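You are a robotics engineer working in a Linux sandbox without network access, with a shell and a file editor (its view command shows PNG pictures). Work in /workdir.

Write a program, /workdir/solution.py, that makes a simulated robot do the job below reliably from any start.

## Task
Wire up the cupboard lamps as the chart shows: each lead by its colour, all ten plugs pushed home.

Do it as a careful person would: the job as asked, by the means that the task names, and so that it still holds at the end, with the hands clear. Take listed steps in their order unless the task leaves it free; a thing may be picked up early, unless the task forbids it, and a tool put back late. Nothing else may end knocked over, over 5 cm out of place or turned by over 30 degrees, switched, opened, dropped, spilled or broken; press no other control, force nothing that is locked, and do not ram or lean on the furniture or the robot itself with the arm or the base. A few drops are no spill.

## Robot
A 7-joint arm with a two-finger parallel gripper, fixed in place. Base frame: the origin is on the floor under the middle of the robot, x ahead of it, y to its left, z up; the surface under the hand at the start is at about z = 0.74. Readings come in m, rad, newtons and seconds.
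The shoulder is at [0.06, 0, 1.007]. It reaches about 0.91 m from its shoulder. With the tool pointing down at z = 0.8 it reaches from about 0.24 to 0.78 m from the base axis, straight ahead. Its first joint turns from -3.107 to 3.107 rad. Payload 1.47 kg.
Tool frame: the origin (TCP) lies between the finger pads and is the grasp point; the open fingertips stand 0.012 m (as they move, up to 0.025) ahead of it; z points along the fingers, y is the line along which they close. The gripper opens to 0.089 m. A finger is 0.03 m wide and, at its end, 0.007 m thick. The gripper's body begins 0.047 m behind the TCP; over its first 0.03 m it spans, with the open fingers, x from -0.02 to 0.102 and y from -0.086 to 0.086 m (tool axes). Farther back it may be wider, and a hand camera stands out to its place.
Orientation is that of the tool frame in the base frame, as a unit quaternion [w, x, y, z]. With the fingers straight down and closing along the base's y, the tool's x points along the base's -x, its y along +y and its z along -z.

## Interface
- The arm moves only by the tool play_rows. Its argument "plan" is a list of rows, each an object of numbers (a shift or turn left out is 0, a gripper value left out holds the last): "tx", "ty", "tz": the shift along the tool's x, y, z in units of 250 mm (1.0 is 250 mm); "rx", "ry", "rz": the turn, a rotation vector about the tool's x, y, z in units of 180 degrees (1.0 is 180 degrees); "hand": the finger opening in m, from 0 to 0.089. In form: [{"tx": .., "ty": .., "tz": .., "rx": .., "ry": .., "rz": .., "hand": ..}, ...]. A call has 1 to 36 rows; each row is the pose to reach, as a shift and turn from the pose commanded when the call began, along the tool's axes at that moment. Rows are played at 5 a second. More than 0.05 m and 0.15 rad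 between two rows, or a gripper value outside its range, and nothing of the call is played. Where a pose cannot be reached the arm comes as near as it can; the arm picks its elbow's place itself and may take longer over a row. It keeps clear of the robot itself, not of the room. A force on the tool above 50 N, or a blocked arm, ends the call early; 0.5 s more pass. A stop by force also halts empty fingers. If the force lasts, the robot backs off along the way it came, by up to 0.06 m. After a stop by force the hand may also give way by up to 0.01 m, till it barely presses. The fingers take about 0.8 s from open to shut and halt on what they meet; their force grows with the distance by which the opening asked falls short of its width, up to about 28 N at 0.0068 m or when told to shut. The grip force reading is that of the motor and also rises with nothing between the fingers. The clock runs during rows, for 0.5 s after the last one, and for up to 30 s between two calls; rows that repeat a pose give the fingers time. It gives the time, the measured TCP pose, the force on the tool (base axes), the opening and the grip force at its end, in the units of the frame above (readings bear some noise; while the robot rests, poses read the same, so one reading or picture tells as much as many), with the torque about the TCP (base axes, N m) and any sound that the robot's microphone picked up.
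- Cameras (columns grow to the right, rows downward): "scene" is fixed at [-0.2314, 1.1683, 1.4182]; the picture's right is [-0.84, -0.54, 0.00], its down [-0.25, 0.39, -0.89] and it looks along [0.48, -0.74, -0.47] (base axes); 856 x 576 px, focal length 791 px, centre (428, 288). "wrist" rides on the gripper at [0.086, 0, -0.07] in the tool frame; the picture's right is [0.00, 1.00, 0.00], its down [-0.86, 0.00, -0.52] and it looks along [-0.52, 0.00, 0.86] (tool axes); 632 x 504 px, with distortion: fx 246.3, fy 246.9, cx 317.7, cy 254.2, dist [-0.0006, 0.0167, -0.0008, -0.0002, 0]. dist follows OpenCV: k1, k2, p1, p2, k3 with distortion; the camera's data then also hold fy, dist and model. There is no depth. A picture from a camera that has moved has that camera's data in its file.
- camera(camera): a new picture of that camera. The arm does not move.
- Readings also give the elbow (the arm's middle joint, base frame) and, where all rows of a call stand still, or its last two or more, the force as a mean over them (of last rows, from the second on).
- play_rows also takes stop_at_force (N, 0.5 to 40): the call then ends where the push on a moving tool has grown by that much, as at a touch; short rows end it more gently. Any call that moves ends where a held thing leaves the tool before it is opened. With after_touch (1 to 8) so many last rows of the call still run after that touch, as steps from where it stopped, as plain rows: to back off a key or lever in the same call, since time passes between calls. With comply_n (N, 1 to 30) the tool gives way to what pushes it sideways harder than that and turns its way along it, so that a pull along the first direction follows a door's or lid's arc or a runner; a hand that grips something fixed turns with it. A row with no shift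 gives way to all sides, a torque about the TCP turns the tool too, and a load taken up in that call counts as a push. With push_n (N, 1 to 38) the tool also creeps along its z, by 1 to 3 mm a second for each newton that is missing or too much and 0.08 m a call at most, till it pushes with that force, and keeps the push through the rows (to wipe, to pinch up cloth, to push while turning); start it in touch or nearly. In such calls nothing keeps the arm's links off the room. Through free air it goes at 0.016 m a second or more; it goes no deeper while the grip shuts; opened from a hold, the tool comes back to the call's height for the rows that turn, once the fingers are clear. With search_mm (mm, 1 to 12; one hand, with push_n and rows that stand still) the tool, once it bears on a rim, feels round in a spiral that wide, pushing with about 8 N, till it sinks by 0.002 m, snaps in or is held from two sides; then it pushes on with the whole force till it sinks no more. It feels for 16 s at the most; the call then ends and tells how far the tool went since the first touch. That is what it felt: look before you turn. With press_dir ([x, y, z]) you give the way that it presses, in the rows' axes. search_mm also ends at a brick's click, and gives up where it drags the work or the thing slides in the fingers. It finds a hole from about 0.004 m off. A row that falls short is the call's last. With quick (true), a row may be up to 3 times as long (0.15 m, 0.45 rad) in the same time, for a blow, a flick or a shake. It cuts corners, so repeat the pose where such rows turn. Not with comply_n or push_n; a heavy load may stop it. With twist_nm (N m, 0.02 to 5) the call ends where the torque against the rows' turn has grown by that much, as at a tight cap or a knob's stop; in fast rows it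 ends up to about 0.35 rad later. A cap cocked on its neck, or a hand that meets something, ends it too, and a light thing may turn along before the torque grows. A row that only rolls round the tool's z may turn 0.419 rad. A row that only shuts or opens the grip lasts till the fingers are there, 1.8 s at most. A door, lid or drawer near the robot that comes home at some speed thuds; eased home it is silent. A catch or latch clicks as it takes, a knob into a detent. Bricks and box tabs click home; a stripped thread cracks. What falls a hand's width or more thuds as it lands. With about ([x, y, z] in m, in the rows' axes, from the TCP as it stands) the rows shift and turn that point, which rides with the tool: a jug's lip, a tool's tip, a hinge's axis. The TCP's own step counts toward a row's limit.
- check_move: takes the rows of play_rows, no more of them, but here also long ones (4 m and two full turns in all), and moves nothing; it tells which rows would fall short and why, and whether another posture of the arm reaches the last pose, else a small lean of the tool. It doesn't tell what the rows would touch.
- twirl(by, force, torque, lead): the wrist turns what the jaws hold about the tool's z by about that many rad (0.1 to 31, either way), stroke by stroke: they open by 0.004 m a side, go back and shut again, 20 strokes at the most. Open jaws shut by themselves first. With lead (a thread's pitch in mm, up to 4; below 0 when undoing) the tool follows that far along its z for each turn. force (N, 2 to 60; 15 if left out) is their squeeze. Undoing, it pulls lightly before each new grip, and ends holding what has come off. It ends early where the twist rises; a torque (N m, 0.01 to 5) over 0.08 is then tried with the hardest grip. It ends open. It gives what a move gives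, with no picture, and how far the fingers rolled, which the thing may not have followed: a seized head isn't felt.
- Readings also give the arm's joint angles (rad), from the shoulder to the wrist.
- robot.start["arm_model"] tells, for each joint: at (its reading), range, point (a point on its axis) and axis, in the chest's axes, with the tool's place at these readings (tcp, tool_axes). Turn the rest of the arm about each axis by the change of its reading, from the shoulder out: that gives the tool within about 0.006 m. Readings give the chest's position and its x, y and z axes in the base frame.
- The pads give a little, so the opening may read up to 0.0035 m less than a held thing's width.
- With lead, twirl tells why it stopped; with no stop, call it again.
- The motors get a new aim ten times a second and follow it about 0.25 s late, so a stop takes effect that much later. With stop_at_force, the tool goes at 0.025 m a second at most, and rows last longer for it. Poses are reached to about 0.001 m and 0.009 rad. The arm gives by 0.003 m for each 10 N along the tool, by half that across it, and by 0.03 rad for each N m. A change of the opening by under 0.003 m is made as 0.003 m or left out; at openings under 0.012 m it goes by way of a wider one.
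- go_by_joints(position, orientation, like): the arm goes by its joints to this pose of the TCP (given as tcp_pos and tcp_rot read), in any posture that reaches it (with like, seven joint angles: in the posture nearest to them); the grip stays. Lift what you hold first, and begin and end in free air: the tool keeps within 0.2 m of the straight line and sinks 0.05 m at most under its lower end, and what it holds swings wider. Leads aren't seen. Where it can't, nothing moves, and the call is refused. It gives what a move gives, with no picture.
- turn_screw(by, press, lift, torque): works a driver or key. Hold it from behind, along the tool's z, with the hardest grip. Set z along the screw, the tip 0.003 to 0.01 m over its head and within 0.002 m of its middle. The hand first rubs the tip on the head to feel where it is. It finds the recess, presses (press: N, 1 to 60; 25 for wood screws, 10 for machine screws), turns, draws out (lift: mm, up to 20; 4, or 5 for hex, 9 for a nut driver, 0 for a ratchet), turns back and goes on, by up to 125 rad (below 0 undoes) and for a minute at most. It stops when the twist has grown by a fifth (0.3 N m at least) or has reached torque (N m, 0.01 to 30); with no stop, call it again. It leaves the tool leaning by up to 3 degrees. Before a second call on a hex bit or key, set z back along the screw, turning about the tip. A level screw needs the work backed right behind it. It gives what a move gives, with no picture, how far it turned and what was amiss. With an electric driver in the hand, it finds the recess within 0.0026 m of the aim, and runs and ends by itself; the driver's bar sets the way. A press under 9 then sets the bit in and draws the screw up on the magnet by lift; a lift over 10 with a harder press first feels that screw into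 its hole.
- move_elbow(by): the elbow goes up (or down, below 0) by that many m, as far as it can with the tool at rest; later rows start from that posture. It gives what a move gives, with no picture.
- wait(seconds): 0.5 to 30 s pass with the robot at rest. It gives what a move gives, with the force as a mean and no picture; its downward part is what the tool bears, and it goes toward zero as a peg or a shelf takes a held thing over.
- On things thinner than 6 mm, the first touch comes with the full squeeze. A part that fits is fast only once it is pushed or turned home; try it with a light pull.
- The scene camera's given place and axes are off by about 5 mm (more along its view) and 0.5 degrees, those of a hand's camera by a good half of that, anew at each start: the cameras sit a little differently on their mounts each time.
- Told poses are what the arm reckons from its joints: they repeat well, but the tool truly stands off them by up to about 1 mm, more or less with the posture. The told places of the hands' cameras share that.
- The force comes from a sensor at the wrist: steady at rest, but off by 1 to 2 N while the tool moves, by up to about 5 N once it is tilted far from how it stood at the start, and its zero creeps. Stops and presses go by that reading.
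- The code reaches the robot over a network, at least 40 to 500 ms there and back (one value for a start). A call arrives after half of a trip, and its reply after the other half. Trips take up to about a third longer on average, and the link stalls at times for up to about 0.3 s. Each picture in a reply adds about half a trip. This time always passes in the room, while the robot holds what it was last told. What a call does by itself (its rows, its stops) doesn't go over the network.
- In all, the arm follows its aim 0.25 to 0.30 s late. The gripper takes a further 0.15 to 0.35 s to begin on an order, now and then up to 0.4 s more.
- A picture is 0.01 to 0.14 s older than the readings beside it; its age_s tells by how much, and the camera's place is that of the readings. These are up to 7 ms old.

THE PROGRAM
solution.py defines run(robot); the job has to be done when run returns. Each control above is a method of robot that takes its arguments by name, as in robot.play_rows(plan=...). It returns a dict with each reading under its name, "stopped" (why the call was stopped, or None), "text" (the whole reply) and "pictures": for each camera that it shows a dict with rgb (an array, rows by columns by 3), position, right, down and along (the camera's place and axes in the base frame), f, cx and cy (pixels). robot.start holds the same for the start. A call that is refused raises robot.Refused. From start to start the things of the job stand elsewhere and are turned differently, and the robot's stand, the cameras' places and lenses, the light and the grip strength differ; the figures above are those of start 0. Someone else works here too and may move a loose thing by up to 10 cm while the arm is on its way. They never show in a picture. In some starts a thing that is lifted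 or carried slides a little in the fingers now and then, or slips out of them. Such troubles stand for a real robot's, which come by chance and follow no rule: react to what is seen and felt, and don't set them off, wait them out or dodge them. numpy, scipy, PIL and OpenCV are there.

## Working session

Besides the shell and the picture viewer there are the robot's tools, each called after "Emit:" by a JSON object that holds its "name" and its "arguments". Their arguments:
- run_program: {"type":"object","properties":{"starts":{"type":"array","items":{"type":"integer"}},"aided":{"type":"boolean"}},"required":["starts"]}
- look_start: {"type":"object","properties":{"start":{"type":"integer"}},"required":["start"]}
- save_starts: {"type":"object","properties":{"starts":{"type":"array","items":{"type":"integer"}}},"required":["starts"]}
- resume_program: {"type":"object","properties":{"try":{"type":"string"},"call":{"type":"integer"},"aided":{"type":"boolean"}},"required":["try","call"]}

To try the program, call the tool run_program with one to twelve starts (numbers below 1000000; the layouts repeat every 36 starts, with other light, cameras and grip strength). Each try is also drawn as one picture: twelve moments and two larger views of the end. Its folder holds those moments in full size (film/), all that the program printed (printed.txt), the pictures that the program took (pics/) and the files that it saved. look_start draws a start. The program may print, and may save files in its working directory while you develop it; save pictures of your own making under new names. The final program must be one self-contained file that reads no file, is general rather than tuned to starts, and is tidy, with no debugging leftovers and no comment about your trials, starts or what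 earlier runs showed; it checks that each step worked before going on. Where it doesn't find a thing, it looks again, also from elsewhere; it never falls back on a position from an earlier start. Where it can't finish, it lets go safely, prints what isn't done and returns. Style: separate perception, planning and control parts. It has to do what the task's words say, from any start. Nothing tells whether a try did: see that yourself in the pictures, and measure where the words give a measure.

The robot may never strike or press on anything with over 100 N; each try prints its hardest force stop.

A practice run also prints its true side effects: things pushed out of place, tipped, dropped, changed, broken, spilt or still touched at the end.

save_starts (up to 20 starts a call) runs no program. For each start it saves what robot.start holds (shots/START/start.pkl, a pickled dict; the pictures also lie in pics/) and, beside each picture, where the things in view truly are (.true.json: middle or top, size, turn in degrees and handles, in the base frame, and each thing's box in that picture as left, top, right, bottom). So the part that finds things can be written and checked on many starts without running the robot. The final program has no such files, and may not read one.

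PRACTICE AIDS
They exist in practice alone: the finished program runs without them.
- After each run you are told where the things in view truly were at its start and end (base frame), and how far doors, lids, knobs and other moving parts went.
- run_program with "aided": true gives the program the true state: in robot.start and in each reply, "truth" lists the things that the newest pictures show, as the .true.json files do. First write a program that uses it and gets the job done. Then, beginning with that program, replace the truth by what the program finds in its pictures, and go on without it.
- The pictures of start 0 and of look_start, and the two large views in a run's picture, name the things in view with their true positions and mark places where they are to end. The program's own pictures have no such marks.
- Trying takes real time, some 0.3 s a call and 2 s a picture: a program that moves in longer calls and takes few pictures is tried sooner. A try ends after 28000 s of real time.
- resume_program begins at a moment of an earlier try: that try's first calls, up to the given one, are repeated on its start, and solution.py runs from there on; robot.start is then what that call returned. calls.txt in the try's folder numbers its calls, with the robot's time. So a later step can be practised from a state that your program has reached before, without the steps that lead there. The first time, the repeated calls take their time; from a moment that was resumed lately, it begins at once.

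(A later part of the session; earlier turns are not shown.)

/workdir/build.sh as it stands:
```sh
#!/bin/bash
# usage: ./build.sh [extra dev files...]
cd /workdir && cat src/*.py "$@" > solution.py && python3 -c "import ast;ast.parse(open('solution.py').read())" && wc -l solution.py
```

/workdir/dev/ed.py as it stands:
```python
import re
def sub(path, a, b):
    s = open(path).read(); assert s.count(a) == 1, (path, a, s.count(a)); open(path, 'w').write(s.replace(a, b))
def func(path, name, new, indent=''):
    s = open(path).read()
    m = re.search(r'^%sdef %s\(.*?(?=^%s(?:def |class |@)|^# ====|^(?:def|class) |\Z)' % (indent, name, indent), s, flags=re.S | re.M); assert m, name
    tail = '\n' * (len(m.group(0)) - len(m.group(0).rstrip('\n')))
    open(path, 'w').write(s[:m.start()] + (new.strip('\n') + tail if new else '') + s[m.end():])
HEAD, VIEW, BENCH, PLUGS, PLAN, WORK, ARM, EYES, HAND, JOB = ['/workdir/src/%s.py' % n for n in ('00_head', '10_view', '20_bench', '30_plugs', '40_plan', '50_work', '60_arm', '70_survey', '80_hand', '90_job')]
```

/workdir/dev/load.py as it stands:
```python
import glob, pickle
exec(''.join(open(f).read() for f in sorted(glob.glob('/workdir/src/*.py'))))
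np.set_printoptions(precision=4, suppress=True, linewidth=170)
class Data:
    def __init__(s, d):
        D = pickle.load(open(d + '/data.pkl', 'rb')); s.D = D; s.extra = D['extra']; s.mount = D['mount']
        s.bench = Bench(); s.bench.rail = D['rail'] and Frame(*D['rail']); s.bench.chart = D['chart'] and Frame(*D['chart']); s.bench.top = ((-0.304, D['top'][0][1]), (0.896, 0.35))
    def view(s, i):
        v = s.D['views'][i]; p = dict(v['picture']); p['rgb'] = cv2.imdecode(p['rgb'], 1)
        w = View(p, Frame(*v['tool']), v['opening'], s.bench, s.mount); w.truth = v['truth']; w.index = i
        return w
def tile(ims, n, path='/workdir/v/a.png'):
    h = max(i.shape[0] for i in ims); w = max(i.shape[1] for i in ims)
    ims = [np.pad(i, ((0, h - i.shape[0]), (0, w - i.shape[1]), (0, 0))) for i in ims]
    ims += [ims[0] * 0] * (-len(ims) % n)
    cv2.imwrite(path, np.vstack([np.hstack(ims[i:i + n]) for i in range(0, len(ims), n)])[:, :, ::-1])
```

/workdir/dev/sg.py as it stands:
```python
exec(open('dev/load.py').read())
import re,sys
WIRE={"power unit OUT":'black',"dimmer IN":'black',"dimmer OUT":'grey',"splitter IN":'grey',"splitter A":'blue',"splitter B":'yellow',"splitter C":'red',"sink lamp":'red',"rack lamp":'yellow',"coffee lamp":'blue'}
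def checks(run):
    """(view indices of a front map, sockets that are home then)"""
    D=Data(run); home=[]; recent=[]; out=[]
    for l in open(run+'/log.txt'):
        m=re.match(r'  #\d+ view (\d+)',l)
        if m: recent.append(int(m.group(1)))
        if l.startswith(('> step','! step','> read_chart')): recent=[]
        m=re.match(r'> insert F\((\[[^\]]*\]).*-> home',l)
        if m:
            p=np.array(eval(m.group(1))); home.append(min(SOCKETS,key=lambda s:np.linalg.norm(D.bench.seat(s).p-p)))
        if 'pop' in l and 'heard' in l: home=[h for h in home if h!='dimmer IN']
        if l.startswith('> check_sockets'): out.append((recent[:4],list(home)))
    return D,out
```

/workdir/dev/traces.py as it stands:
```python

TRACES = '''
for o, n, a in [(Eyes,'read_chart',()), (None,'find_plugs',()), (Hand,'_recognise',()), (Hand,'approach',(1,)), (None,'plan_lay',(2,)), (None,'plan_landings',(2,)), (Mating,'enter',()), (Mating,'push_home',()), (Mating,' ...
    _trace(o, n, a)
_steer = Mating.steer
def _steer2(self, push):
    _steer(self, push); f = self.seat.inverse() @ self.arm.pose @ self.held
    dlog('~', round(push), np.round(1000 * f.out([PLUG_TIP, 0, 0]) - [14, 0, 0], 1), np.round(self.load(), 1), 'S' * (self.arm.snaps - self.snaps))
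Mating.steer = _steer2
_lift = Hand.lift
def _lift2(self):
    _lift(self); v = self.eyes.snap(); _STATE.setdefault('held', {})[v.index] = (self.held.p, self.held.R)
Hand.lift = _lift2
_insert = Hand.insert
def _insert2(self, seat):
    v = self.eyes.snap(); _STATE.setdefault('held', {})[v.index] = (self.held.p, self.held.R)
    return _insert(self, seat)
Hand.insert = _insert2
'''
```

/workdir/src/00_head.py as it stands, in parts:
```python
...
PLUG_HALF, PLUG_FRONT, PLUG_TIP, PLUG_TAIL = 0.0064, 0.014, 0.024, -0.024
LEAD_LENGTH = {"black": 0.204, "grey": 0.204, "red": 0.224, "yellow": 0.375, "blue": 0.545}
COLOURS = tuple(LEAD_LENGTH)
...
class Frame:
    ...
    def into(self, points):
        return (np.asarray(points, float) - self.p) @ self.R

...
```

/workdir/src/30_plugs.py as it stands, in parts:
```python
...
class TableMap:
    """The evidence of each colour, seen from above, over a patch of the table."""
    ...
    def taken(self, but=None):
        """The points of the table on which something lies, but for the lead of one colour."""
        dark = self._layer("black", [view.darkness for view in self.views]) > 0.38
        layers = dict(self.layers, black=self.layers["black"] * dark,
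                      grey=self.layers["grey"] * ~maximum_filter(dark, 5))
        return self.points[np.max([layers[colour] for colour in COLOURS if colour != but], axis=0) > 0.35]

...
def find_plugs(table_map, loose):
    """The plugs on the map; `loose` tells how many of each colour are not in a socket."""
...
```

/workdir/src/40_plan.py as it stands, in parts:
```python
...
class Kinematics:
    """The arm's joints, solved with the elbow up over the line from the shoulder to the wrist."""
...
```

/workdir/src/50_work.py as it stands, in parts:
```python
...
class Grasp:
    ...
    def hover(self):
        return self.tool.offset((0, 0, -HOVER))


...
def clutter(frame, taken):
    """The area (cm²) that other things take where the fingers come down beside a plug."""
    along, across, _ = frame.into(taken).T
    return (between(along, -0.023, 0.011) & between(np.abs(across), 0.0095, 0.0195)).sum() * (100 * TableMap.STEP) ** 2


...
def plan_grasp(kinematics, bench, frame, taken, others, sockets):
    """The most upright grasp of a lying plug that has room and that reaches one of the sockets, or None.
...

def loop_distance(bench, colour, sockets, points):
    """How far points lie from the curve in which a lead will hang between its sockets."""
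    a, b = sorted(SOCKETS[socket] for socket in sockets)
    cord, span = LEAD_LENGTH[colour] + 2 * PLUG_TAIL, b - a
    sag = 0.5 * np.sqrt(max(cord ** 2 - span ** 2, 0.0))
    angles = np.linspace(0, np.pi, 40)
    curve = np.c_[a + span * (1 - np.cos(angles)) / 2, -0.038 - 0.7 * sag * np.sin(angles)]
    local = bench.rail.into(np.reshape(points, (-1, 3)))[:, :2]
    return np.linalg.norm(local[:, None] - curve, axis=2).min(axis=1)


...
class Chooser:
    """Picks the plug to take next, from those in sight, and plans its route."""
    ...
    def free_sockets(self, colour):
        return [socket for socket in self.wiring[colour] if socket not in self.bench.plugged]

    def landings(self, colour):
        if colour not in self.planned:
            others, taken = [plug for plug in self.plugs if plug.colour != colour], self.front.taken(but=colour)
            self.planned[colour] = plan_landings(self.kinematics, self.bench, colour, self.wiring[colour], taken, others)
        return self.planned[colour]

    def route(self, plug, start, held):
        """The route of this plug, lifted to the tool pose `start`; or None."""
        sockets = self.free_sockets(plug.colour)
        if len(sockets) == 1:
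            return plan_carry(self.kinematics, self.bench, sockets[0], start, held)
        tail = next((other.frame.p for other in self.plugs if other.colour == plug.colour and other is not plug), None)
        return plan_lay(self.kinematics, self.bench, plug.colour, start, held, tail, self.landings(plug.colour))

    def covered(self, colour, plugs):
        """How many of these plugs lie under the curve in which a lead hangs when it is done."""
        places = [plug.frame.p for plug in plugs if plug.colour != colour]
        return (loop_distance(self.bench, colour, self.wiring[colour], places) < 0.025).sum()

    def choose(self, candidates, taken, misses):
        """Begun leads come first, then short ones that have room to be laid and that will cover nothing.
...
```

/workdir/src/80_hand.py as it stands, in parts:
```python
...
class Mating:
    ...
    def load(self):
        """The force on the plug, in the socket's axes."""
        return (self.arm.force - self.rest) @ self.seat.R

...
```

```bash
cd /workdir && cat > dev/pl1.py <<'E'
exec(open('/workdir/dev/sg.py').read())
W = {'black': ['power unit OUT', 'dimmer IN'], 'grey': ['dimmer OUT', 'splitter IN'], 'red': ['splitter C', 'sink lamp'], 'yellow': ['splitter B', 'rack lamp'], 'blue': ['splitter A', 'coffee lamp']}
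for arg in sys.argv[1:]:
    run,k=arg.split(':'); run=glob.glob('runs/'+run)[0]
    d,out=checks(run); b=d.bench; idx,home=out[int(k)]; b.plugged={s:WIRE[s] for s in home}
    kin = Kinematics(pickle.load(open('/workdir/shots/0/start.pkl', 'rb')))
    (l, f), (r, bk) = b.top
    front = TableMap([d.view(i) for i in idx], b.rail, (l, r), (f, 0.1), PLUG_HALF)
    plugs = find_plugs(front, Counter(COLOURS * 2)-Counter(b.plugged.values()))
    print(arg); ch = Chooser(kin, b, W, front, plugs)
    for p in plugs:
        g = plan_grasp(kin, b, p.frame, front.taken(), plugs, W[p.colour]); r = g and ch.route(p, g.hover(), g.held)
        print('  ', p.colour, b.rail.into(p.frame.p)[:2].round(3), 'm',round(p.match, 2), 'lean',g and round(g.cost, 2), 'crowd',round(clutter(p.frame,front.taken()),2),'cov',ch.covered(p.colour,plugs), r and r.socket, [round(x.cost, 2) for x in ch.landings(p.colour)][:2])
    p=ch.choose(plugs, front.taken(), lambda p: 0); print('  ->',p.colour,b.rail.into(p.frame.p)[:2].round(3))
E
python3 dev/pl1.py 037_start275:0 037_start275:2 037_start247:0 037_start247:2 037_start247:4 034_start218:0
```

```text
037_start275:0
   red [ 0.555 -0.085] m 0.95 lean 0 crowd 0.0 cov 0 splitter C [np.float64(0.31), np.float64(0.32)]
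   red [ 0.332 -0.087] m 0.94 lean 0 crowd 0.0 cov 0 splitter C [np.float64(0.31), np.float64(0.32)]
   yellow [ 0.608 -0.188] m 0.94 lean 0 crowd 0.16 cov 1 rack lamp [np.float64(0.48), np.float64(0.58)]
   yellow [ 0.238 -0.137] m 0.93 lean 0 crowd 0.0 cov 1 rack lamp [np.float64(0.48), np.float64(0.58)]
   black [ 0.166 -0.099] m 0.93 lean 0 crowd 0.0 cov 1 dimmer IN [np.float64(0.15), np.float64(0.16)]
   black [-0.038 -0.098] m 0.91 lean 0.54 crowd 0.0 cov 1 dimmer IN [np.float64(0.15), np.float64(0.16)]
   grey [-0.105 -0.071] m 0.89 lean 3.36 crowd 0.0 cov 1 splitter IN [np.float64(0.61), np.float64(0.61)]
   grey [ 0.096 -0.037] m 0.77 lean 1.3 crowd 0.07 cov 1 splitter IN [np.float64(0.61), np.float64(0.61)]
  -> red [ 0.555 -0.085]
037_start275:2
   yellow [ 0.608 -0.187] m 0.94 lean 0 crowd 0.2 cov 0 splitter B [np.float64(0.18), np.float64(0.24)]
   yellow [ 0.238 -0.137] m 0.93 lean 0 crowd 0.02 cov 0 splitter B [np.float64(0.18), np.float64(0.24)]
   black [ 0.166 -0.099] m 0.93 lean 0 crowd 0.0 cov 1 dimmer IN [np.float64(0.15), np.float64(0.16)]
   black [-0.038 -0.098] m 0.9 lean 0.54 crowd 0.0 cov 1 dimmer IN [np.float64(0.15), np.float64(0.16)]
   grey [-0.105 -0.072] m 0.89 lean 3.36 crowd 0.0 cov 1 splitter IN [np.float64(0.61), np.float64(0.61)]
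   grey [ 0.096 -0.037] m 0.78 lean 1.3 crowd 0.02 cov 1 splitter IN [np.float64(0.61), np.float64(0.61)]
  -> black [ 0.166 -0.099]
037_start247:0
   yellow [ 0.616 -0.058] m 0.95 lean 0 crowd 0.0 cov 2 splitter B [np.float64(0.26), np.float64(0.27)]
   red [ 0.293 -0.034] m 0.94 lean 1.3 crowd 0.0 cov 0 splitter C [np.float64(0.29), np.float64(0.3)]
   red [ 0.502 -0.11 ] m 0.93 lean 0 crowd 0.34 cov 0 splitter C [np.float64(0.29), np.float64(0.3)]
   yellow [ 0.258 -0.161] m 0.9 lean 0 crowd 0.29 cov 2 splitter B [np.float64(0.26), np.float64(0.27)]
   grey [-0.001 -0.042] m 0.86 lean 0.54 crowd 0.0 cov 1 splitter IN [np.float64(0.59), np.float64(0.59)]
   black [ 0.038 -0.186] m 0.85 lean 0 crowd 0.0 cov 1 dimmer IN [np.float64(0.21), np.float64(0.21)]
   grey [ 0.183 -0.125] m 0.83 lean 0 crowd 0.04 cov 1 splitter IN [np.float64(0.59), np.float64(0.59)]
   black [ 0.208 -0.075] m 0.82 lean 0 crowd 0.0 cov 1 dimmer IN [np.float64(0.21), np.float64(0.21)]
  -> red [ 0.502 -0.11 ]
037_start247:2
   yellow [ 0.616 -0.058] m 0.95 lean 0 crowd 0.0 cov 0 splitter B [np.float64(0.09), np.float64(0.11)]
   yellow [ 0.258 -0.161] m 0.89 lean 0 crowd 0.27 cov 0 splitter B [np.float64(0.09), np.float64(0.11)]
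   grey [-0.001 -0.042] m 0.87 lean 0.54 crowd 0.0 cov 1 splitter IN [np.float64(0.58), np.float64(0.59)]
   black [ 0.037 -0.186] m 0.85 lean 0 crowd 0.0 cov 1 dimmer IN [np.float64(0.21), np.float64(0.21)]
   black [ 0.208 -0.075] m 0.82 lean 0 crowd 0.0 cov 1 dimmer IN [np.float64(0.21), np.float64(0.21)]
   grey [ 0.184 -0.125] m 0.82 lean 0 crowd 0.02 cov 1 splitter IN [np.float64(0.58), np.float64(0.59)]
  -> black [ 0.037 -0.186]
037_start247:4
   yellow [ 0.616 -0.057] m 0.94 lean 0 crowd 0.0 cov 0 splitter B [np.float64(0.09), np.float64(0.11)]
   yellow [ 0.258 -0.161] m 0.9 lean 0 crowd 0.27 cov 0 splitter B [np.float64(0.09), np.float64(0.11)]
   grey [ 0.009 -0.056] m 0.79 lean 0 crowd 0.0 cov 0 splitter IN [np.float64(0.18), np.float64(0.2)]
   grey [ 0.146 -0.205] m 0.78 lean 0 crowd 0.0 cov 0 splitter IN [np.float64(0.18), np.float64(0.2)]
  -> grey [ 0.146 -0.205]
034_start218:0
   yellow [ 0.66  -0.094] m 0.95 lean 0 crowd 0.0 cov 2 splitter B [np.float64(0.16), np.float64(0.18)]
   red [ 0.563 -0.038] m 0.95 lean 2.1 crowd 0.0 cov 0 splitter C [np.float64(0.72), np.float64(0.73)]
   red [ 0.352 -0.109] m 0.94 lean 0 crowd 0.0 cov 0 splitter C [np.float64(0.72), np.float64(0.73)]
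   yellow [ 0.297 -0.181] m 0.93 lean 0 crowd 0.38 cov 2 splitter B [np.float64(0.16), np.float64(0.18)]
   black [ 0.197 -0.192] m 0.87 lean 0 crowd 0.0 cov 0 dimmer IN [np.float64(0.56), np.float64(0.58)]
   black [-0.004 -0.161] m 0.85 lean 0 crowd 0.0 cov 0 dimmer IN [np.float64(0.56), np.float64(0.58)]
   grey [-0.083 -0.054] m 0.82 lean 0.54 crowd 0.0 cov 0 dimmer OUT [np.float64(0.8), np.float64(0.82)]
   grey [ 0.105 -0.131] m 0.8 lean 0 crowd 0.0 cov 0 dimmer OUT [np.float64(0.8), np.float64(0.82)]
  -> black [ 0.197 -0.192]
```

```bash
cd /workdir && cat > dev/e1.py <<'E'
exec(open('/workdir/dev/ed.py').read())
s=open(WORK).read(); i=s.index('    def covered(self')
s=s[:i]+'''    def covers(self, colour, plug):
        """Whether a plug of another lead lies under the curve in which this lead hangs when it is done."""
        return plug.colour != colour and loop_distance(self.bench, colour, self.wiring[colour], plug.frame.p) < 0.025

    def choose(self, candidates, taken, misses):
        """Begun leads come first, then short ones that have room to be laid and that will cover no plug that is needed.

        Of a lead's two plugs, the one that lies more open and that allows the more upright grasp is taken.
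        """
        grasps = [(plug, plan_grasp(self.kinematics, self.bench, plug.frame, taken, self.plugs, self.free_sockets(plug.colour)))
                  for plug in candidates]
        grasps = [(plug, grasp) for plug, grasp in grasps if grasp is not None]
        done = [colour for colour in COLOURS if not self.free_sockets(colour)]

        def easiest(colour, after):
            """The cost of the best grasp of a lead once another is done."""
            return min((grasp.cost for plug, grasp in grasps if plug.colour == colour and not self.covers(after, plug)), default=6)

        ranked = []
        for plug, grasp in grasps:
            colour = plug.colour
            cost = (grasp.cost - easiest(colour, colour) + 2 * min(clutter(plug.frame, taken), 1.5) + 3 * misses(plug)
                    + 10 * max(0.72 - plug.match, 0.0) + 8 * any(self.covers(lead, plug) for lead in done))
            if len(self.free_sockets(colour)) == 2:
                if not self.landings(colour):
                    continue
                cost += (20 * LEAD_LENGTH[colour] + 2 * self.landings(colour)[0].cost
                         + 2 * sum(self.covers(colour, other) for other in self.plugs)
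                         + sum(easiest(lead, colour) - easiest(lead, lead) for lead in COLOURS))
            ranked.append((cost, plug, grasp))
        for _, plug, grasp in sorted(ranked, key=lambda option: option[0]):
            if self.route(plug, grasp.hover(), grasp.held) is not None:
                return plug
        return None
'''
open(WORK,'w').write(s)
sub(WORK,'''def loop_distance(bench, colour, sockets, points):
    """How far points lie from the curve''','''def loop_distance(bench, colour, sockets, point):
    """How far a point lies from the curve''')
sub(WORK,'''    local = bench.rail.into(np.reshape(points, (-1, 3)))[:, :2]
    return np.linalg.norm(local[:, None] - curve, axis=2).min(axis=1)
''','''    return np.linalg.norm(bench.rail.into(point)[:2] - curve, axis=1).min()
''')
E
python3 dev/e1.py; sed -i 's/ch.covered(p.colour,plugs)/sum(ch.covers(p.colour,q) for q in plugs)/' dev/pl1.py; python3 dev/pl1.py 037_start275:0 037_start275:2 037_start247:0 037_start247:2 037_start247:4 034_start218:0 | grep -E "start|->"; ./build.sh dev/traces.py dev/hook.py
```

```text
037_start275:0
  -> red [ 0.555 -0.085]
037_start275:2
  -> grey [ 0.096 -0.037]
037_start247:0
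  -> red [ 0.502 -0.11 ]
037_start247:2
  -> black [ 0.037 -0.186]
037_start247:4
  -> grey [ 0.146 -0.205]
034_start218:0
  -> black [ 0.197 -0.192]
2139 solution.py
```

Emit:
{"name": "run_program", "arguments": {"starts": [311,347,283,254,286,240]}}

```text
start 311: the program ran to its end; ended at 743 s after 511 calls; force stops 0; side effects: none; picture: runs/038_start311/film.png
truly, at the start (base frame, m): black lead middle [0.431, 0.527, 0.743]; black plug middle [0.432, 0.629, 0.746], turned -89.0 degrees; black plug middle [0.43, 0.425, 0.746], turned -89.0 degrees; grey lead middle [0.475, 0.596, 0.743]; grey plug middle [0.459, 0.696, 0.746], turned -81.0 degrees; grey plug middle [0.492, 0.495, 0.746], turned -83.0 degrees; red lead middle [0.444, 0.147, 0.743]; red plug middle [0.443, 0.259, 0.746], turned -95.0 degrees; red plug middle [0.445, 0.035, 0.746], turned -91.0 degrees; yellow lead middle [0.367, 0.168, 0.743]; yellow plug middle [0.393, 0.353, 0.746], turned 178.0 degrees; yellow plug middle [0.342, -0.017, 0.746], turned -168.0 degrees; blue lead middle [0.656, 0.339, 0.742]; blue plug middle [0.664, 0.068, 0.746], turned -140.0 degrees
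truly, at the end (base frame, m): black lead middle [0.46, 0.549, 0.771]; black plug middle [0.516, 0.506, 0.776], turned 76.0 degrees; black plug middle [0.516, 0.591, 0.776], turned -90.0 degrees; grey lead middle [0.46, 0.414, 0.771]; grey plug middle [0.516, 0.456, 0.776], turned -101.0 degrees; grey plug middle [0.516, 0.371, 0.776], turned 97.0 degrees; red lead middle [0.458, 0.204, 0.766]; red plug middle [0.516, 0.151, 0.776], turned 85.0 degrees; red plug middle [0.516, 0.256, 0.776], turned -29.0 degrees; yellow lead middle [0.44, 0.175, 0.758]; yellow plug middle [0.516, 0.291, 0.776], turned -67.0 degrees; yellow plug middle [0.516, 0.051, 0.776], turned -90.0 degrees; blue lead middle [0.411, 0.141, 0.755]; blue plug middle [0.516, -0.049, 0.776], turned 90.0 degrees; blue plug middle [0.516, 0.326, 0.776], turned -123.0 degrees
All ten plugs are home.

start 347: the program ran to its end; ended at 800 s after 512 calls; force stops 0; side effects: none; picture: runs/038_start347/film.png
truly, at the start (base frame, m): black lead middle [0.431, 0.527, 0.743]; black plug middle [0.432, 0.629, 0.746], turned -89.0 degrees; black plug middle [0.43, 0.425, 0.746], turned -89.0 degrees; grey lead middle [0.475, 0.596, 0.743]; grey plug middle [0.459, 0.696, 0.746], turned -81.0 degrees; grey plug middle [0.492, 0.495, 0.746], turned -83.0 degrees; red lead middle [0.444, 0.147, 0.743]; red plug middle [0.443, 0.259, 0.746], turned -95.0 degrees; red plug middle [0.445, 0.035, 0.746], turned -91.0 degrees; yellow lead middle [0.367, 0.168, 0.743]; yellow plug middle [0.393, 0.353, 0.746], turned 178.0 degrees; yellow plug middle [0.342, -0.017, 0.746], turned -168.0 degrees; blue lead middle [0.656, 0.339, 0.742]; blue plug middle [0.648, 0.611, 0.746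], turned -166.0 degrees; blue plug middle [0.664, 0.068, 0.746], turned -140.0 degrees
truly, at the end (base frame, m): black lead middle [0.46, 0.549, 0.771]; black plug middle [0.516, 0.506, 0.776], turned 1.0 degrees; black plug middle [0.515, 0.591, 0.776], turned -90.0 degrees; grey lead middle [0.46, 0.414, 0.77]; grey plug middle [0.516, 0.456, 0.776], turned 83.0 degrees; grey plug middle [0.515, 0.371, 0.776], turned 117.0 degrees; red lead middle [0.458, 0.204, 0.766]; red plug middle [0.516, 0.151, 0.776], turned 110.0 degrees; red plug middle [0.516, 0.256, 0.776], turned -100.0 degrees; yellow lead middle [0.44, 0.175, 0.758]; yellow plug middle [0.516, 0.291, 0.776], turned -13.0 degrees; yellow plug middle [0.516, 0.051, 0.776], turned -90.0 degrees; blue lead middle [0.411, 0.14, 0.754]; blue plug middle [0.516, -0.049, 0.776], turned 90.0 degrees; blue plug middle [0.516, 0.326, 0.776], turned 163.0 degrees; basket divider middle [0.635, 0.984, 0.809], turned -90.0 degrees
All ten plugs are home.

start 283: the program ran to its end; ended at 879 s after 526 calls; force stops 0; side effects: none; picture: runs/038_start283/film.png
truly, at the start (base frame, m): black lead middle [0.399, 0.369, 0.743]; black plug middle [0.344, 0.454, 0.746], turned -62.0 degrees; black plug middle [0.455, 0.284, 0.746], turned 125.0 degrees; grey lead middle [0.446, 0.4, 0.743]; grey plug middle [0.488, 0.493, 0.746], turned -117.0 degrees; grey plug middle [0.404, 0.307, 0.746], turned -117.0 degrees; red lead middle [0.463, 0.092, 0.743]; red plug middle [0.495, 0.199, 0.746], turned -125.0 degrees; red plug middle [0.42, -0.011, 0.746], turned -92.0 degrees; yellow lead middle [0.421, 0.055, 0.743]; yellow plug middle [0.369, 0.235, 0.746], turned 117.0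 degrees; yellow plug middle [0.472, -0.124, 0.746], turned 138.0 degrees; blue lead middle [0.677, 0.251, 0.742]; blue plug middle [0.649, 0.522, 0.746], turned -162.0 degrees; blue plug middle [0.705, -0.019, 0.746], turned -136.0 degrees
truly, at the end (base frame, m): black lead middle [0.461, 0.448, 0.768]; black plug middle [0.516, 0.406, 0.776], turned 127.0 degrees; black plug middle [0.516, 0.491, 0.776], turned -85.0 degrees; grey lead middle [0.461, 0.314, 0.768]; grey plug middle [0.516, 0.356, 0.776], turned -92.0 degrees; grey plug middle [0.516, 0.271, 0.776], turned 99.0 degrees; red lead middle [0.458, 0.104, 0.766]; red plug middle [0.516, 0.051, 0.776], turned 19.0 degrees; red plug middle [0.516, 0.156, 0.776], turned 57.0 degrees; yellow lead middle [0.439, 0.074, 0.758]; yellow plug middle [0.516, -0.049, 0.776], turned 90.0 degrees; yellow plug middle [0.515, 0.191, 0.775], turned 176.0 degrees; blue lead middle [0.41, 0.04, 0.753]; blue plug middle [0.516, -0.149, 0.775], turned 90.0 degrees; blue plug middle [0.515, 0.226, 0.775], turned 173.0 degrees; basket divider middle [0.635, 0.884, 0.809], turned -90.0 degrees
All ten plugs are home.

start 254: the program ran to its end; ended at 742 s after 523 calls; force stops 0; side effects: none; picture: runs/038_start254/film.png
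truly, at the start (base frame, m): black lead middle [0.303, 0.445, 0.743]; black plug middle [0.318, 0.546, 0.746], turned -98.0 degrees; black plug middle [0.287, 0.345, 0.746], turned -97.0 degrees; grey lead middle [0.387, 0.53, 0.743]; grey plug middle [0.426, 0.624, 0.746], turned -113.0 degrees; grey plug middle [0.348, 0.436, 0.746], turned -115.0 degrees; red lead middle [0.406, 0.085, 0.743]; red plug middle [0.37, 0.191, 0.746], turned -77.0 degrees; red plug middle [0.442, -0.021, 0.746], turned -73.0 degrees; yellow lead middle [0.342, 0.063, 0.743]; yellow plug middle [0.298, 0.245, 0.746], turned -161.0 degrees; yellow plug middle [0.386, -0.118, 0.746], turned -146.0 degrees; blue lead middle [0.648, 0.296, 0.742]; blue plug middle [0.69, 0.027, 0.746], turned -133.0 degrees
truly, at the end (base frame, m): black lead middle [0.411, 0.499, 0.768]; black plug middle [0.465, 0.541, 0.776], turned -29.0 degrees; black plug middle [0.465, 0.456, 0.776], turned 15.0 degrees; grey lead middle [0.411, 0.364, 0.768]; grey plug middle [0.466, 0.406, 0.776], turned -36.0 degrees; grey plug middle [0.466, 0.321, 0.776], turned -116.0 degrees; red lead middle [0.409, 0.154, 0.766]; red plug middle [0.466, 0.206, 0.776], turned 73.0 degrees; red plug middle [0.466, 0.101, 0.776], turned -157.0 degrees; yellow lead middle [0.39, 0.125, 0.758]; yellow plug middle [0.466, 0.001, 0.776], turned 90.0 degrees; yellow plug middle [0.466, 0.241, 0.776], turned -91.0 degrees; blue lead middle [0.361, 0.089, 0.754]; blue plug middle [0.466, -0.099, 0.776], turned 90.0 degrees; blue plug middle [0.465, 0.276, 0.775], turned 177.0 degrees
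All ten plugs are home.

start 286: the program ran to its end; ended at 935 s after 519 calls; force stops 0; side effects: none; picture: runs/038_start286/film.png
truly, at the start (base frame, m): black lead middle [0.452, 0.34, 0.743]; black plug middle [0.452, 0.442, 0.746], turned -89.0 degrees; black plug middle [0.452, 0.239, 0.746], turned -89.0 degrees; grey lead middle [0.339, 0.398, 0.743]; grey plug middle [0.339, 0.5, 0.746], turned -90.0 degrees; grey plug middle [0.339, 0.296, 0.746], turned -92.0 degrees; red lead middle [0.307, 0.131, 0.743]; red plug middle [0.309, 0.243, 0.746], turned -105.0 degrees; red plug middle [0.301, 0.02, 0.746], turned -87.0 degrees; yellow lead middle [0.314, -0.014, 0.743]; yellow plug middle [0.335, 0.172, 0.746], turned -136.0 degrees; yellow plug middle [0.288, -0.199, 0.746], turned -135.0 degrees; blue lead middle [0.628, 0.19, 0.742]; blue plug middle [0.606, 0.461, 0.746], turned -163.0 degrees; blue plug middle [0.651, -0.08, 0.746], turned -137.0 degrees
truly, at the end (base frame, m): black lead middle [0.433, 0.387, 0.769]; black plug middle [0.466, 0.356, 0.776], turned -167.0 degrees; black plug middle [0.465, 0.441, 0.776], turned 61.0 degrees; grey lead middle [0.411, 0.264, 0.767]; grey plug middle [0.466, 0.221, 0.776], turned -28.0 degrees; grey plug middle [0.466, 0.306, 0.776], turned 163.0 degrees; red lead middle [0.409, 0.054, 0.765]; red plug middle [0.466, 0.106, 0.776], turned -80.0 degrees; red plug middle [0.466, 0.001, 0.775], turned -168.0 degrees; yellow lead middle [0.39, 0.025, 0.758]; yellow plug middle [0.466, 0.141, 0.776], turned -84.0 degrees; yellow plug middle [0.466, -0.099, 0.776], turned -90.0 degrees; blue lead middle [0.362, -0.008, 0.754]; blue plug middle [0.465, 0.176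, 0.775], turned 0.0 degrees; blue plug middle [0.466, -0.199, 0.776], turned -90.0 degrees
All ten plugs are home.

start 240: the program ran to its end; ended at 1134 s after 724 calls; force stops 0; side effects: none; picture: runs/038_start240/film.png
truly, at the start (base frame, m): black lead middle [0.428, 0.48, 0.743]; black plug middle [0.42, 0.582, 0.746], turned -84.0 degrees; black plug middle [0.437, 0.379, 0.746], turned -84.0 degrees; grey lead middle [0.33, 0.431, 0.743]; grey plug middle [0.354, 0.53, 0.746], turned -104.0 degrees; grey plug middle [0.307, 0.332, 0.746], turned -106.0 degrees; red lead middle [0.391, 0.211, 0.743]; red plug middle [0.384, 0.322, 0.746], turned -170.0 degrees; red plug middle [0.396, 0.099, 0.746], turned 176.0 degrees; yellow lead middle [0.411, 0.072, 0.743]; yellow plug middle [0.409, 0.258, 0.746], turned -170.0 degrees; yellow plug middle [0.405, -0.115, 0.746], turned -175.0 degrees; blue lead middle [0.626, 0.202, 0.743]; blue plug middle [0.684, 0.462, 0.747], turned -122.0 degrees
truly, at the end (base frame, m): black lead middle [0.411, 0.498, 0.769]; black plug middle [0.465, 0.456, 0.776], turned 165.0 degrees; black plug middle [0.465, 0.541, 0.776], turned -2.0 degrees; grey lead middle [0.411, 0.364, 0.768]; grey plug middle [0.466, 0.321, 0.776], turned -19.0 degrees; grey plug middle [0.466, 0.406, 0.776], turned -22.0 degrees; red lead middle [0.409, 0.154, 0.766]; red plug middle [0.466, 0.206, 0.776], turned -84.0 degrees; red plug middle [0.466, 0.101, 0.776], turned 117.0 degrees; yellow lead middle [0.39, 0.126, 0.758]; yellow plug middle [0.466, 0.001, 0.776], turned 90.0 degrees; yellow plug middle [0.466, 0.241, 0.776], turned 116.0 degrees; blue lead middle [0.372, 0.077, 0.753]; blue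 plug middle [0.466, -0.099, 0.776], turned 12.0 degrees; blue plug middle [0.465, 0.276, 0.775], turned -176.0 degrees
Setback with blue: the pinched cord is out of reach.
Setback with blue: the pinched cord is out of reach.
Setback with blue: the pinched cord is out of reach.
Setback with blue: the pinched cord is out of reach.
Setback with blue: the pinched cord is out of reach.
All ten plugs are home.
```

```bash
cd /workdir && cp -r src dev/bak/src_0040 && python3 dev/lg.py 038 | cut -c1-420; grep -c leant runs/038_*/log.txt
```

```text
038_start240: |44 gre 15N |92 gre 9N |134 bla 12N |181 bla 17N |230 red 10N |276 red 13N |321 yel 12N |368 yel 7N !418 the pinched cord is out of reach
    !440 the pinched cord is out of reach
    !462 the pinched cord is out of reach
    !484 the pinched cord is out of reach
    !506 the pinched cord is out of reach
    |621 blu miss feel 19N |686 blu 8N t=1133.5 real=1453 cpu=58.2986 rss 498
038_start254: |44 bla 11N |91 bla 8N |134 gre 19N |186 gre 14N |231 red 15N |280 red 13N |326 yel 8N |371 yel 12N |432 blu 14N |482 blu 13N t=741.6 real=938 cpu=36.4319 rss 476
038_start283: |45 red 11N |93 red 14N |138 bla 15N |187 bla 12N |233 gre 16N |283 gre 15N |327 yel 12N |373 yel 12N |433 blu 22N |489 blu 8N t=878.7 real=1077 cpu=38.9222 rss 470
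038_start286: |46 red 15N |94 red 13N |140 bla 10N |188 bla 9N |231 gre 17N |280 gre 12N |323 yel 10N |369 yel 16N |429 blu 22N |482 blu 7N t=934.6 real=1094 cpu=38.9729 rss 470
038_start311: |42 red 8N |88 red 14N |134 gre 10N |180 gre 8N |222 bla 12N |269 bla 10N |313 yel 10N |359 yel 16N |420 blu 10N |468 blu 18N t=743.1 real=933 cpu=38.8658 rss 471
038_start347: |43 red 8N |90 red 14N |134 gre 13N |183 gre 7N |224 bla 13N |271 bla 11N |316 yel 10N |362 yel 9N |418 blu 17N |470 blu 16N t=799.9 real=987 cpu=38.4865 rss 470
runs/038_start240/log.txt:0
runs/038_start254/log.txt:0
runs/038_start283/log.txt:0
runs/038_start286/log.txt:0
runs/038_start311/log.txt:0
runs/038_start347/log.txt:0
```

View /workdir/runs/038_start240/film.png

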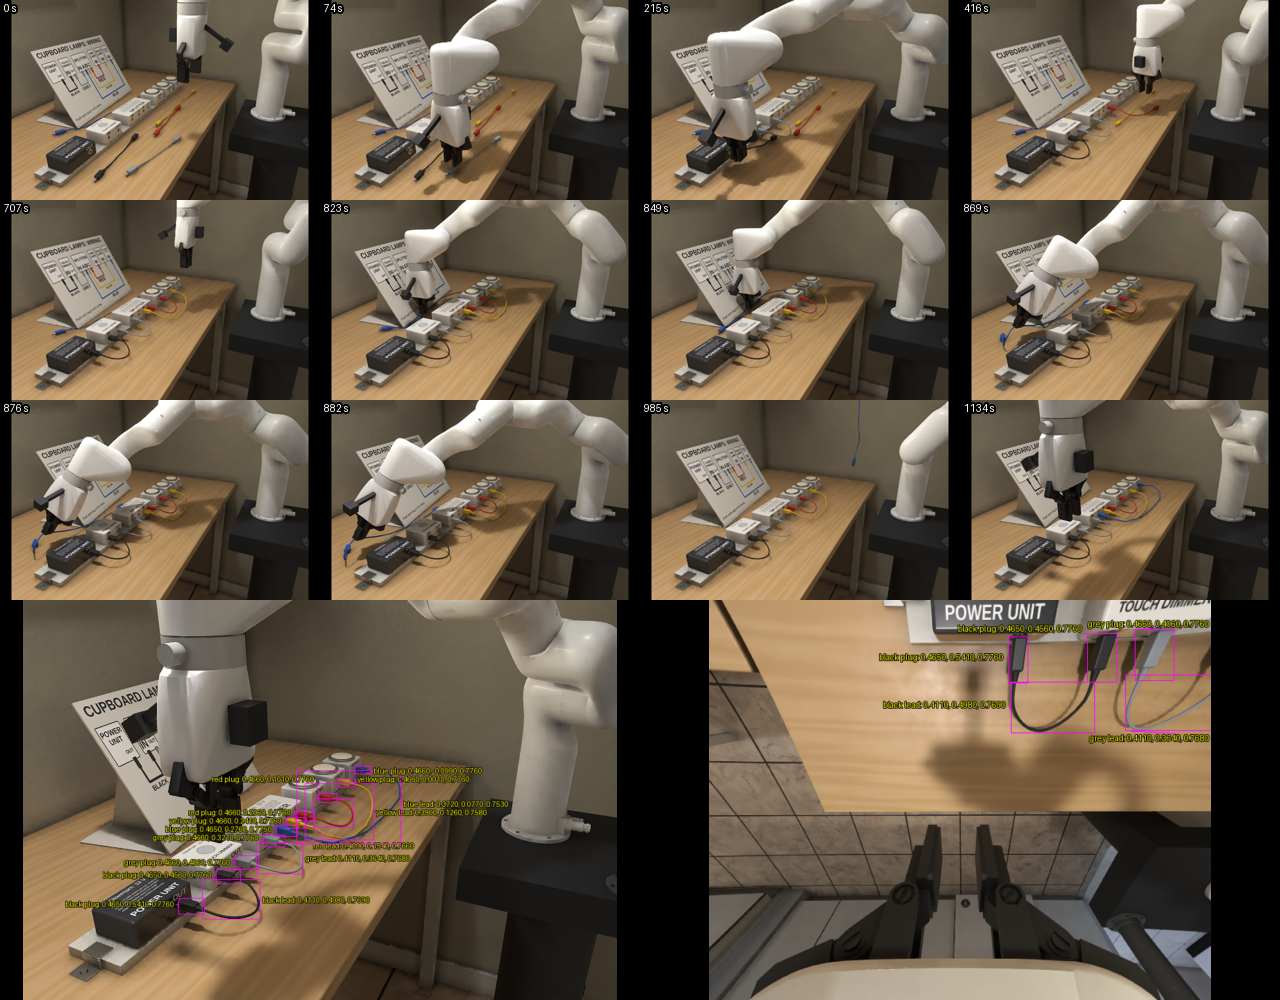

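View /workdir/runs/038_start286/film.png

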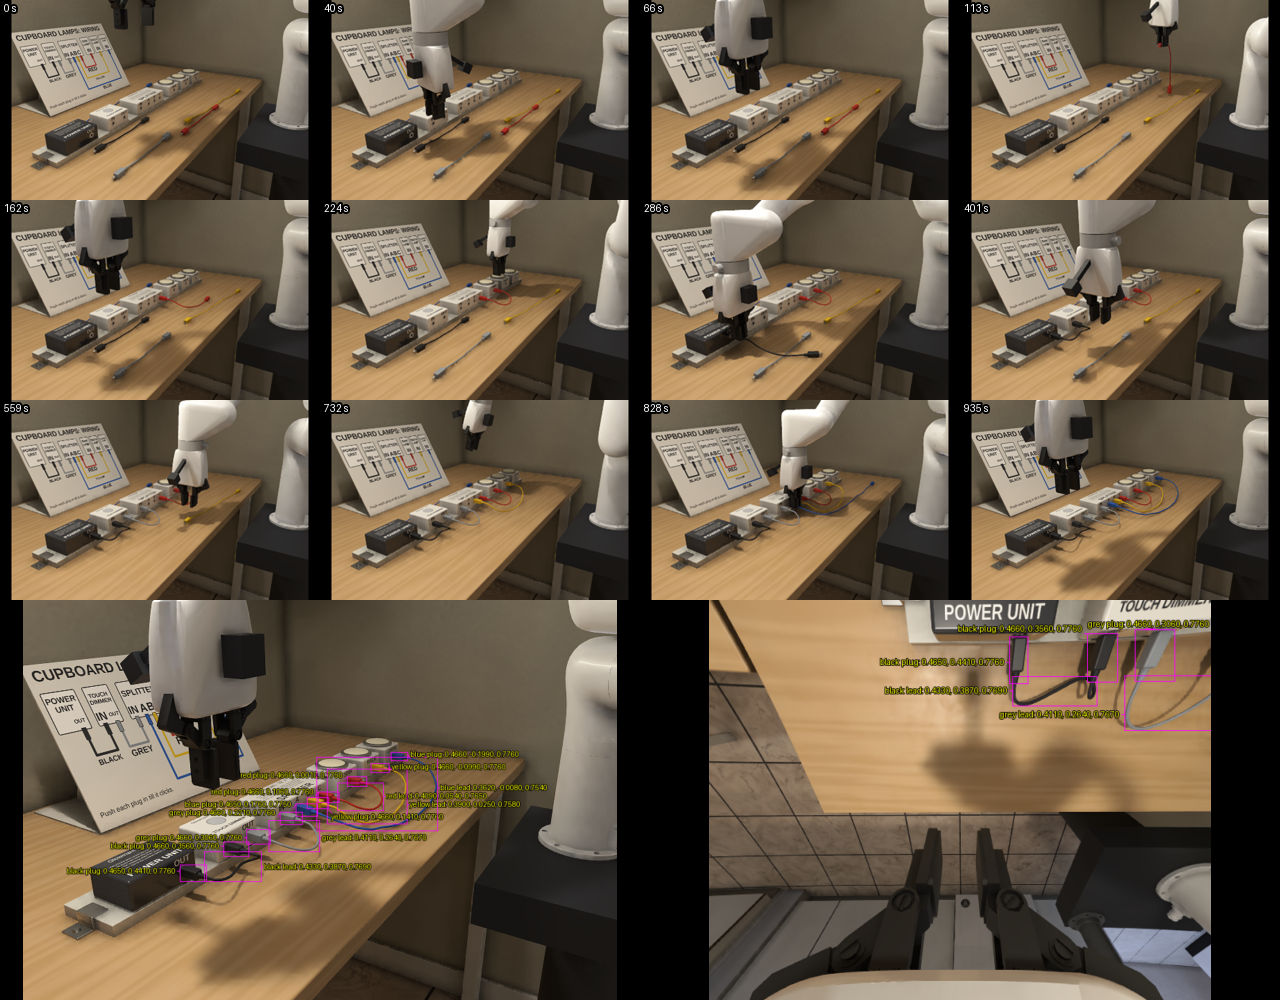

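```bash
cd /workdir && python3 dev/lg.py 038_start286 186 198 | cut -c1-200; cat dev/ca1.py
```

```text
  #186 view 38
> _recognise  -> black F([.283,.3753,.7458] ypr[-147,-0,-0]) m.92
  #187 play 5  t 332.1 [.2873,.3781,.8201] ypr [-147.1,0,0] F [-.1,-.1,.3] w .0221 q [.9,.1,.1,2.3,-0,.7,-2.7] 
  #188 view 39
> _recognise  -> black F([.2826,.3753,.7451] ypr[-148,-1,-1]) m.88
> approach black F([.2836,.3752,.7459] ypr[-147,-0,0]) m.84 -> G(F([.2877,.3785,.7647] ypr[-148,0,-180]) c.0)
  #189 play 3  t 334.6 [.2877,.3786,.7892] ypr [-147.7,.1,0] F [-.4,.2,0] w .0221 q [.9,.2,.1,2.4,-0,.6,-2.7] 
  #190 play 10 {5} t 337.6 [.2878,.3791,.7654] ypr [-147.7,.1,0] F [-.2,-.2,1] w .0221 q [.9,.3,.1,2.4,-.1,.5,-2.6] ["stopped in row 10: force (line)"]
  #191 play 1  t 339.4 [.2878,.3791,.7654] ypr [-147.7,.2,.1] F [-.2,0,.4] w .0128 q [.9,.3,.1,2.4,-0,.5,-2.6] 
  #192 play 4 {12.0} t 342.7 [.2875,.3791,.8204] ypr [-147.7,.2,.1] F [-.5,0,.2] w .0128 q [.9,.1,.1,2.3,-0,.7,-2.7] 
  #193 view 40
  #194 play 2 {12.0} t 345.1 [.2879,.3793,.8359] ypr [-147.7,.2,.1] F [-.1,.3,-.1] w .0128 q [.9,.1,.1,2.3,-0,.7,-2.7] 
  #195 play 28 {12.0} t 351.7 [.4025,.3626,.8357] ypr [55.9,0,.2] F [-.5,.2,.1] w .0131 q [1,.3,-.2,2.1,.1,.8,-.2] 
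  #196 play 11 {12.0} t 354.8 [.4435,.3561,.8359] ypr [.2,.2,.2] F [-.6,-.1,0] w .0131 q [1.1,.4,-.4,2,.2,.8,.6] 
  #197 view 41
  #198 play 3 {12.0} t 358.2 [.4434,.3565,.7963] ypr [.2,.1,.2] F [-.4,-.3,.2] w .0131 q [1.1,.4,-.4,2,.2,.7,.6] 
exec(open('/workdir/dev/load.py').read())
import re,sys,os
def back_sets(d):
    """indices of the 4 views before each back find_plugs"""
    last=None; out=[]; prev=None
    for l in open(d+'/log.txt'):
        m=re.match(r'  #\d+ view (\d+)',l)
        if m: last=int(m[1])
        if l.startswith('> find_plugs'):
            if prev=='f': out.append(last)
            prev='f'
        elif l.startswith(('> step','! step')): prev=None
    return out
for d in sys.argv[1:]:
    if not os.path.exists(d+'/data.pkl'): continue
    D=Data(d); b=D.bench; s=int(d.split('start')[-1]); kin=Kinematics(pickle.load(open(f'/workdir/shots/{s%36}/start.pkl','rb')))
    for last in back_sets(d)[:2]:
        b.chart=find_chart([D.view(i) for i in range(last-6,last-3)],b)
        if b.chart is None: print(d,last,'no chart'); continue
        vs=[D.view(i) for i in range(last-3,last+1)]
        back=TableMap(vs,b.rail,(-0.3,0.9),(0,0.35),PLUG_HALF); pl=find_plugs(back,Counter(blue=2))
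        p=find_pinch(vs,b.chart,'blue',pl); r=p and plan_rocking(kin,b,p)
        print(d[5:],last,[(1000*b.chart.into(x.frame.p)[:2]).round().tolist() for x in pl],p and (round(p.along,3),[(1000*b.chart.into(f.p)[:2]).round().tolist() for f in p.cord[:2]]),r and (len(r.tugs[0].poses),len(r.tugs[1].poses),r.grasp.cost,(1000*b.chart.into(r.grasp.tool.p)).round()))
```

```bash
cd /workdir && ls && wc -l src/*.py && cat build.sh && ls runs | tail -20
```

```text
build.sh
dev
pics
runs
shots
solution.py
src
start0
v
  207 src/00_head.py
  200 src/10_view.py
  185 src/20_bench.py
  245 src/30_plugs.py
  159 src/40_plan.py
  332 src/50_work.py
  125 src/60_arm.py
  166 src/70_survey.py
  245 src/80_hand.py
  192 src/90_job.py
 2056 total
#!/bin/bash
# usage: ./build.sh [extra dev files...]
cd /workdir && cat src/*.py "$@" > solution.py && python3 -c "import ast;ast.parse(open('solution.py').read())" && wc -l solution.py
035_start237
035_start238
035_start239
036_start241
036_start242
036_start243
036_start244
036_start245
036_start246
037_start247
037_start249
037_start250
037_start251
037_start275
038_start240
038_start254
038_start283
038_start286
038_start311
038_start347
```

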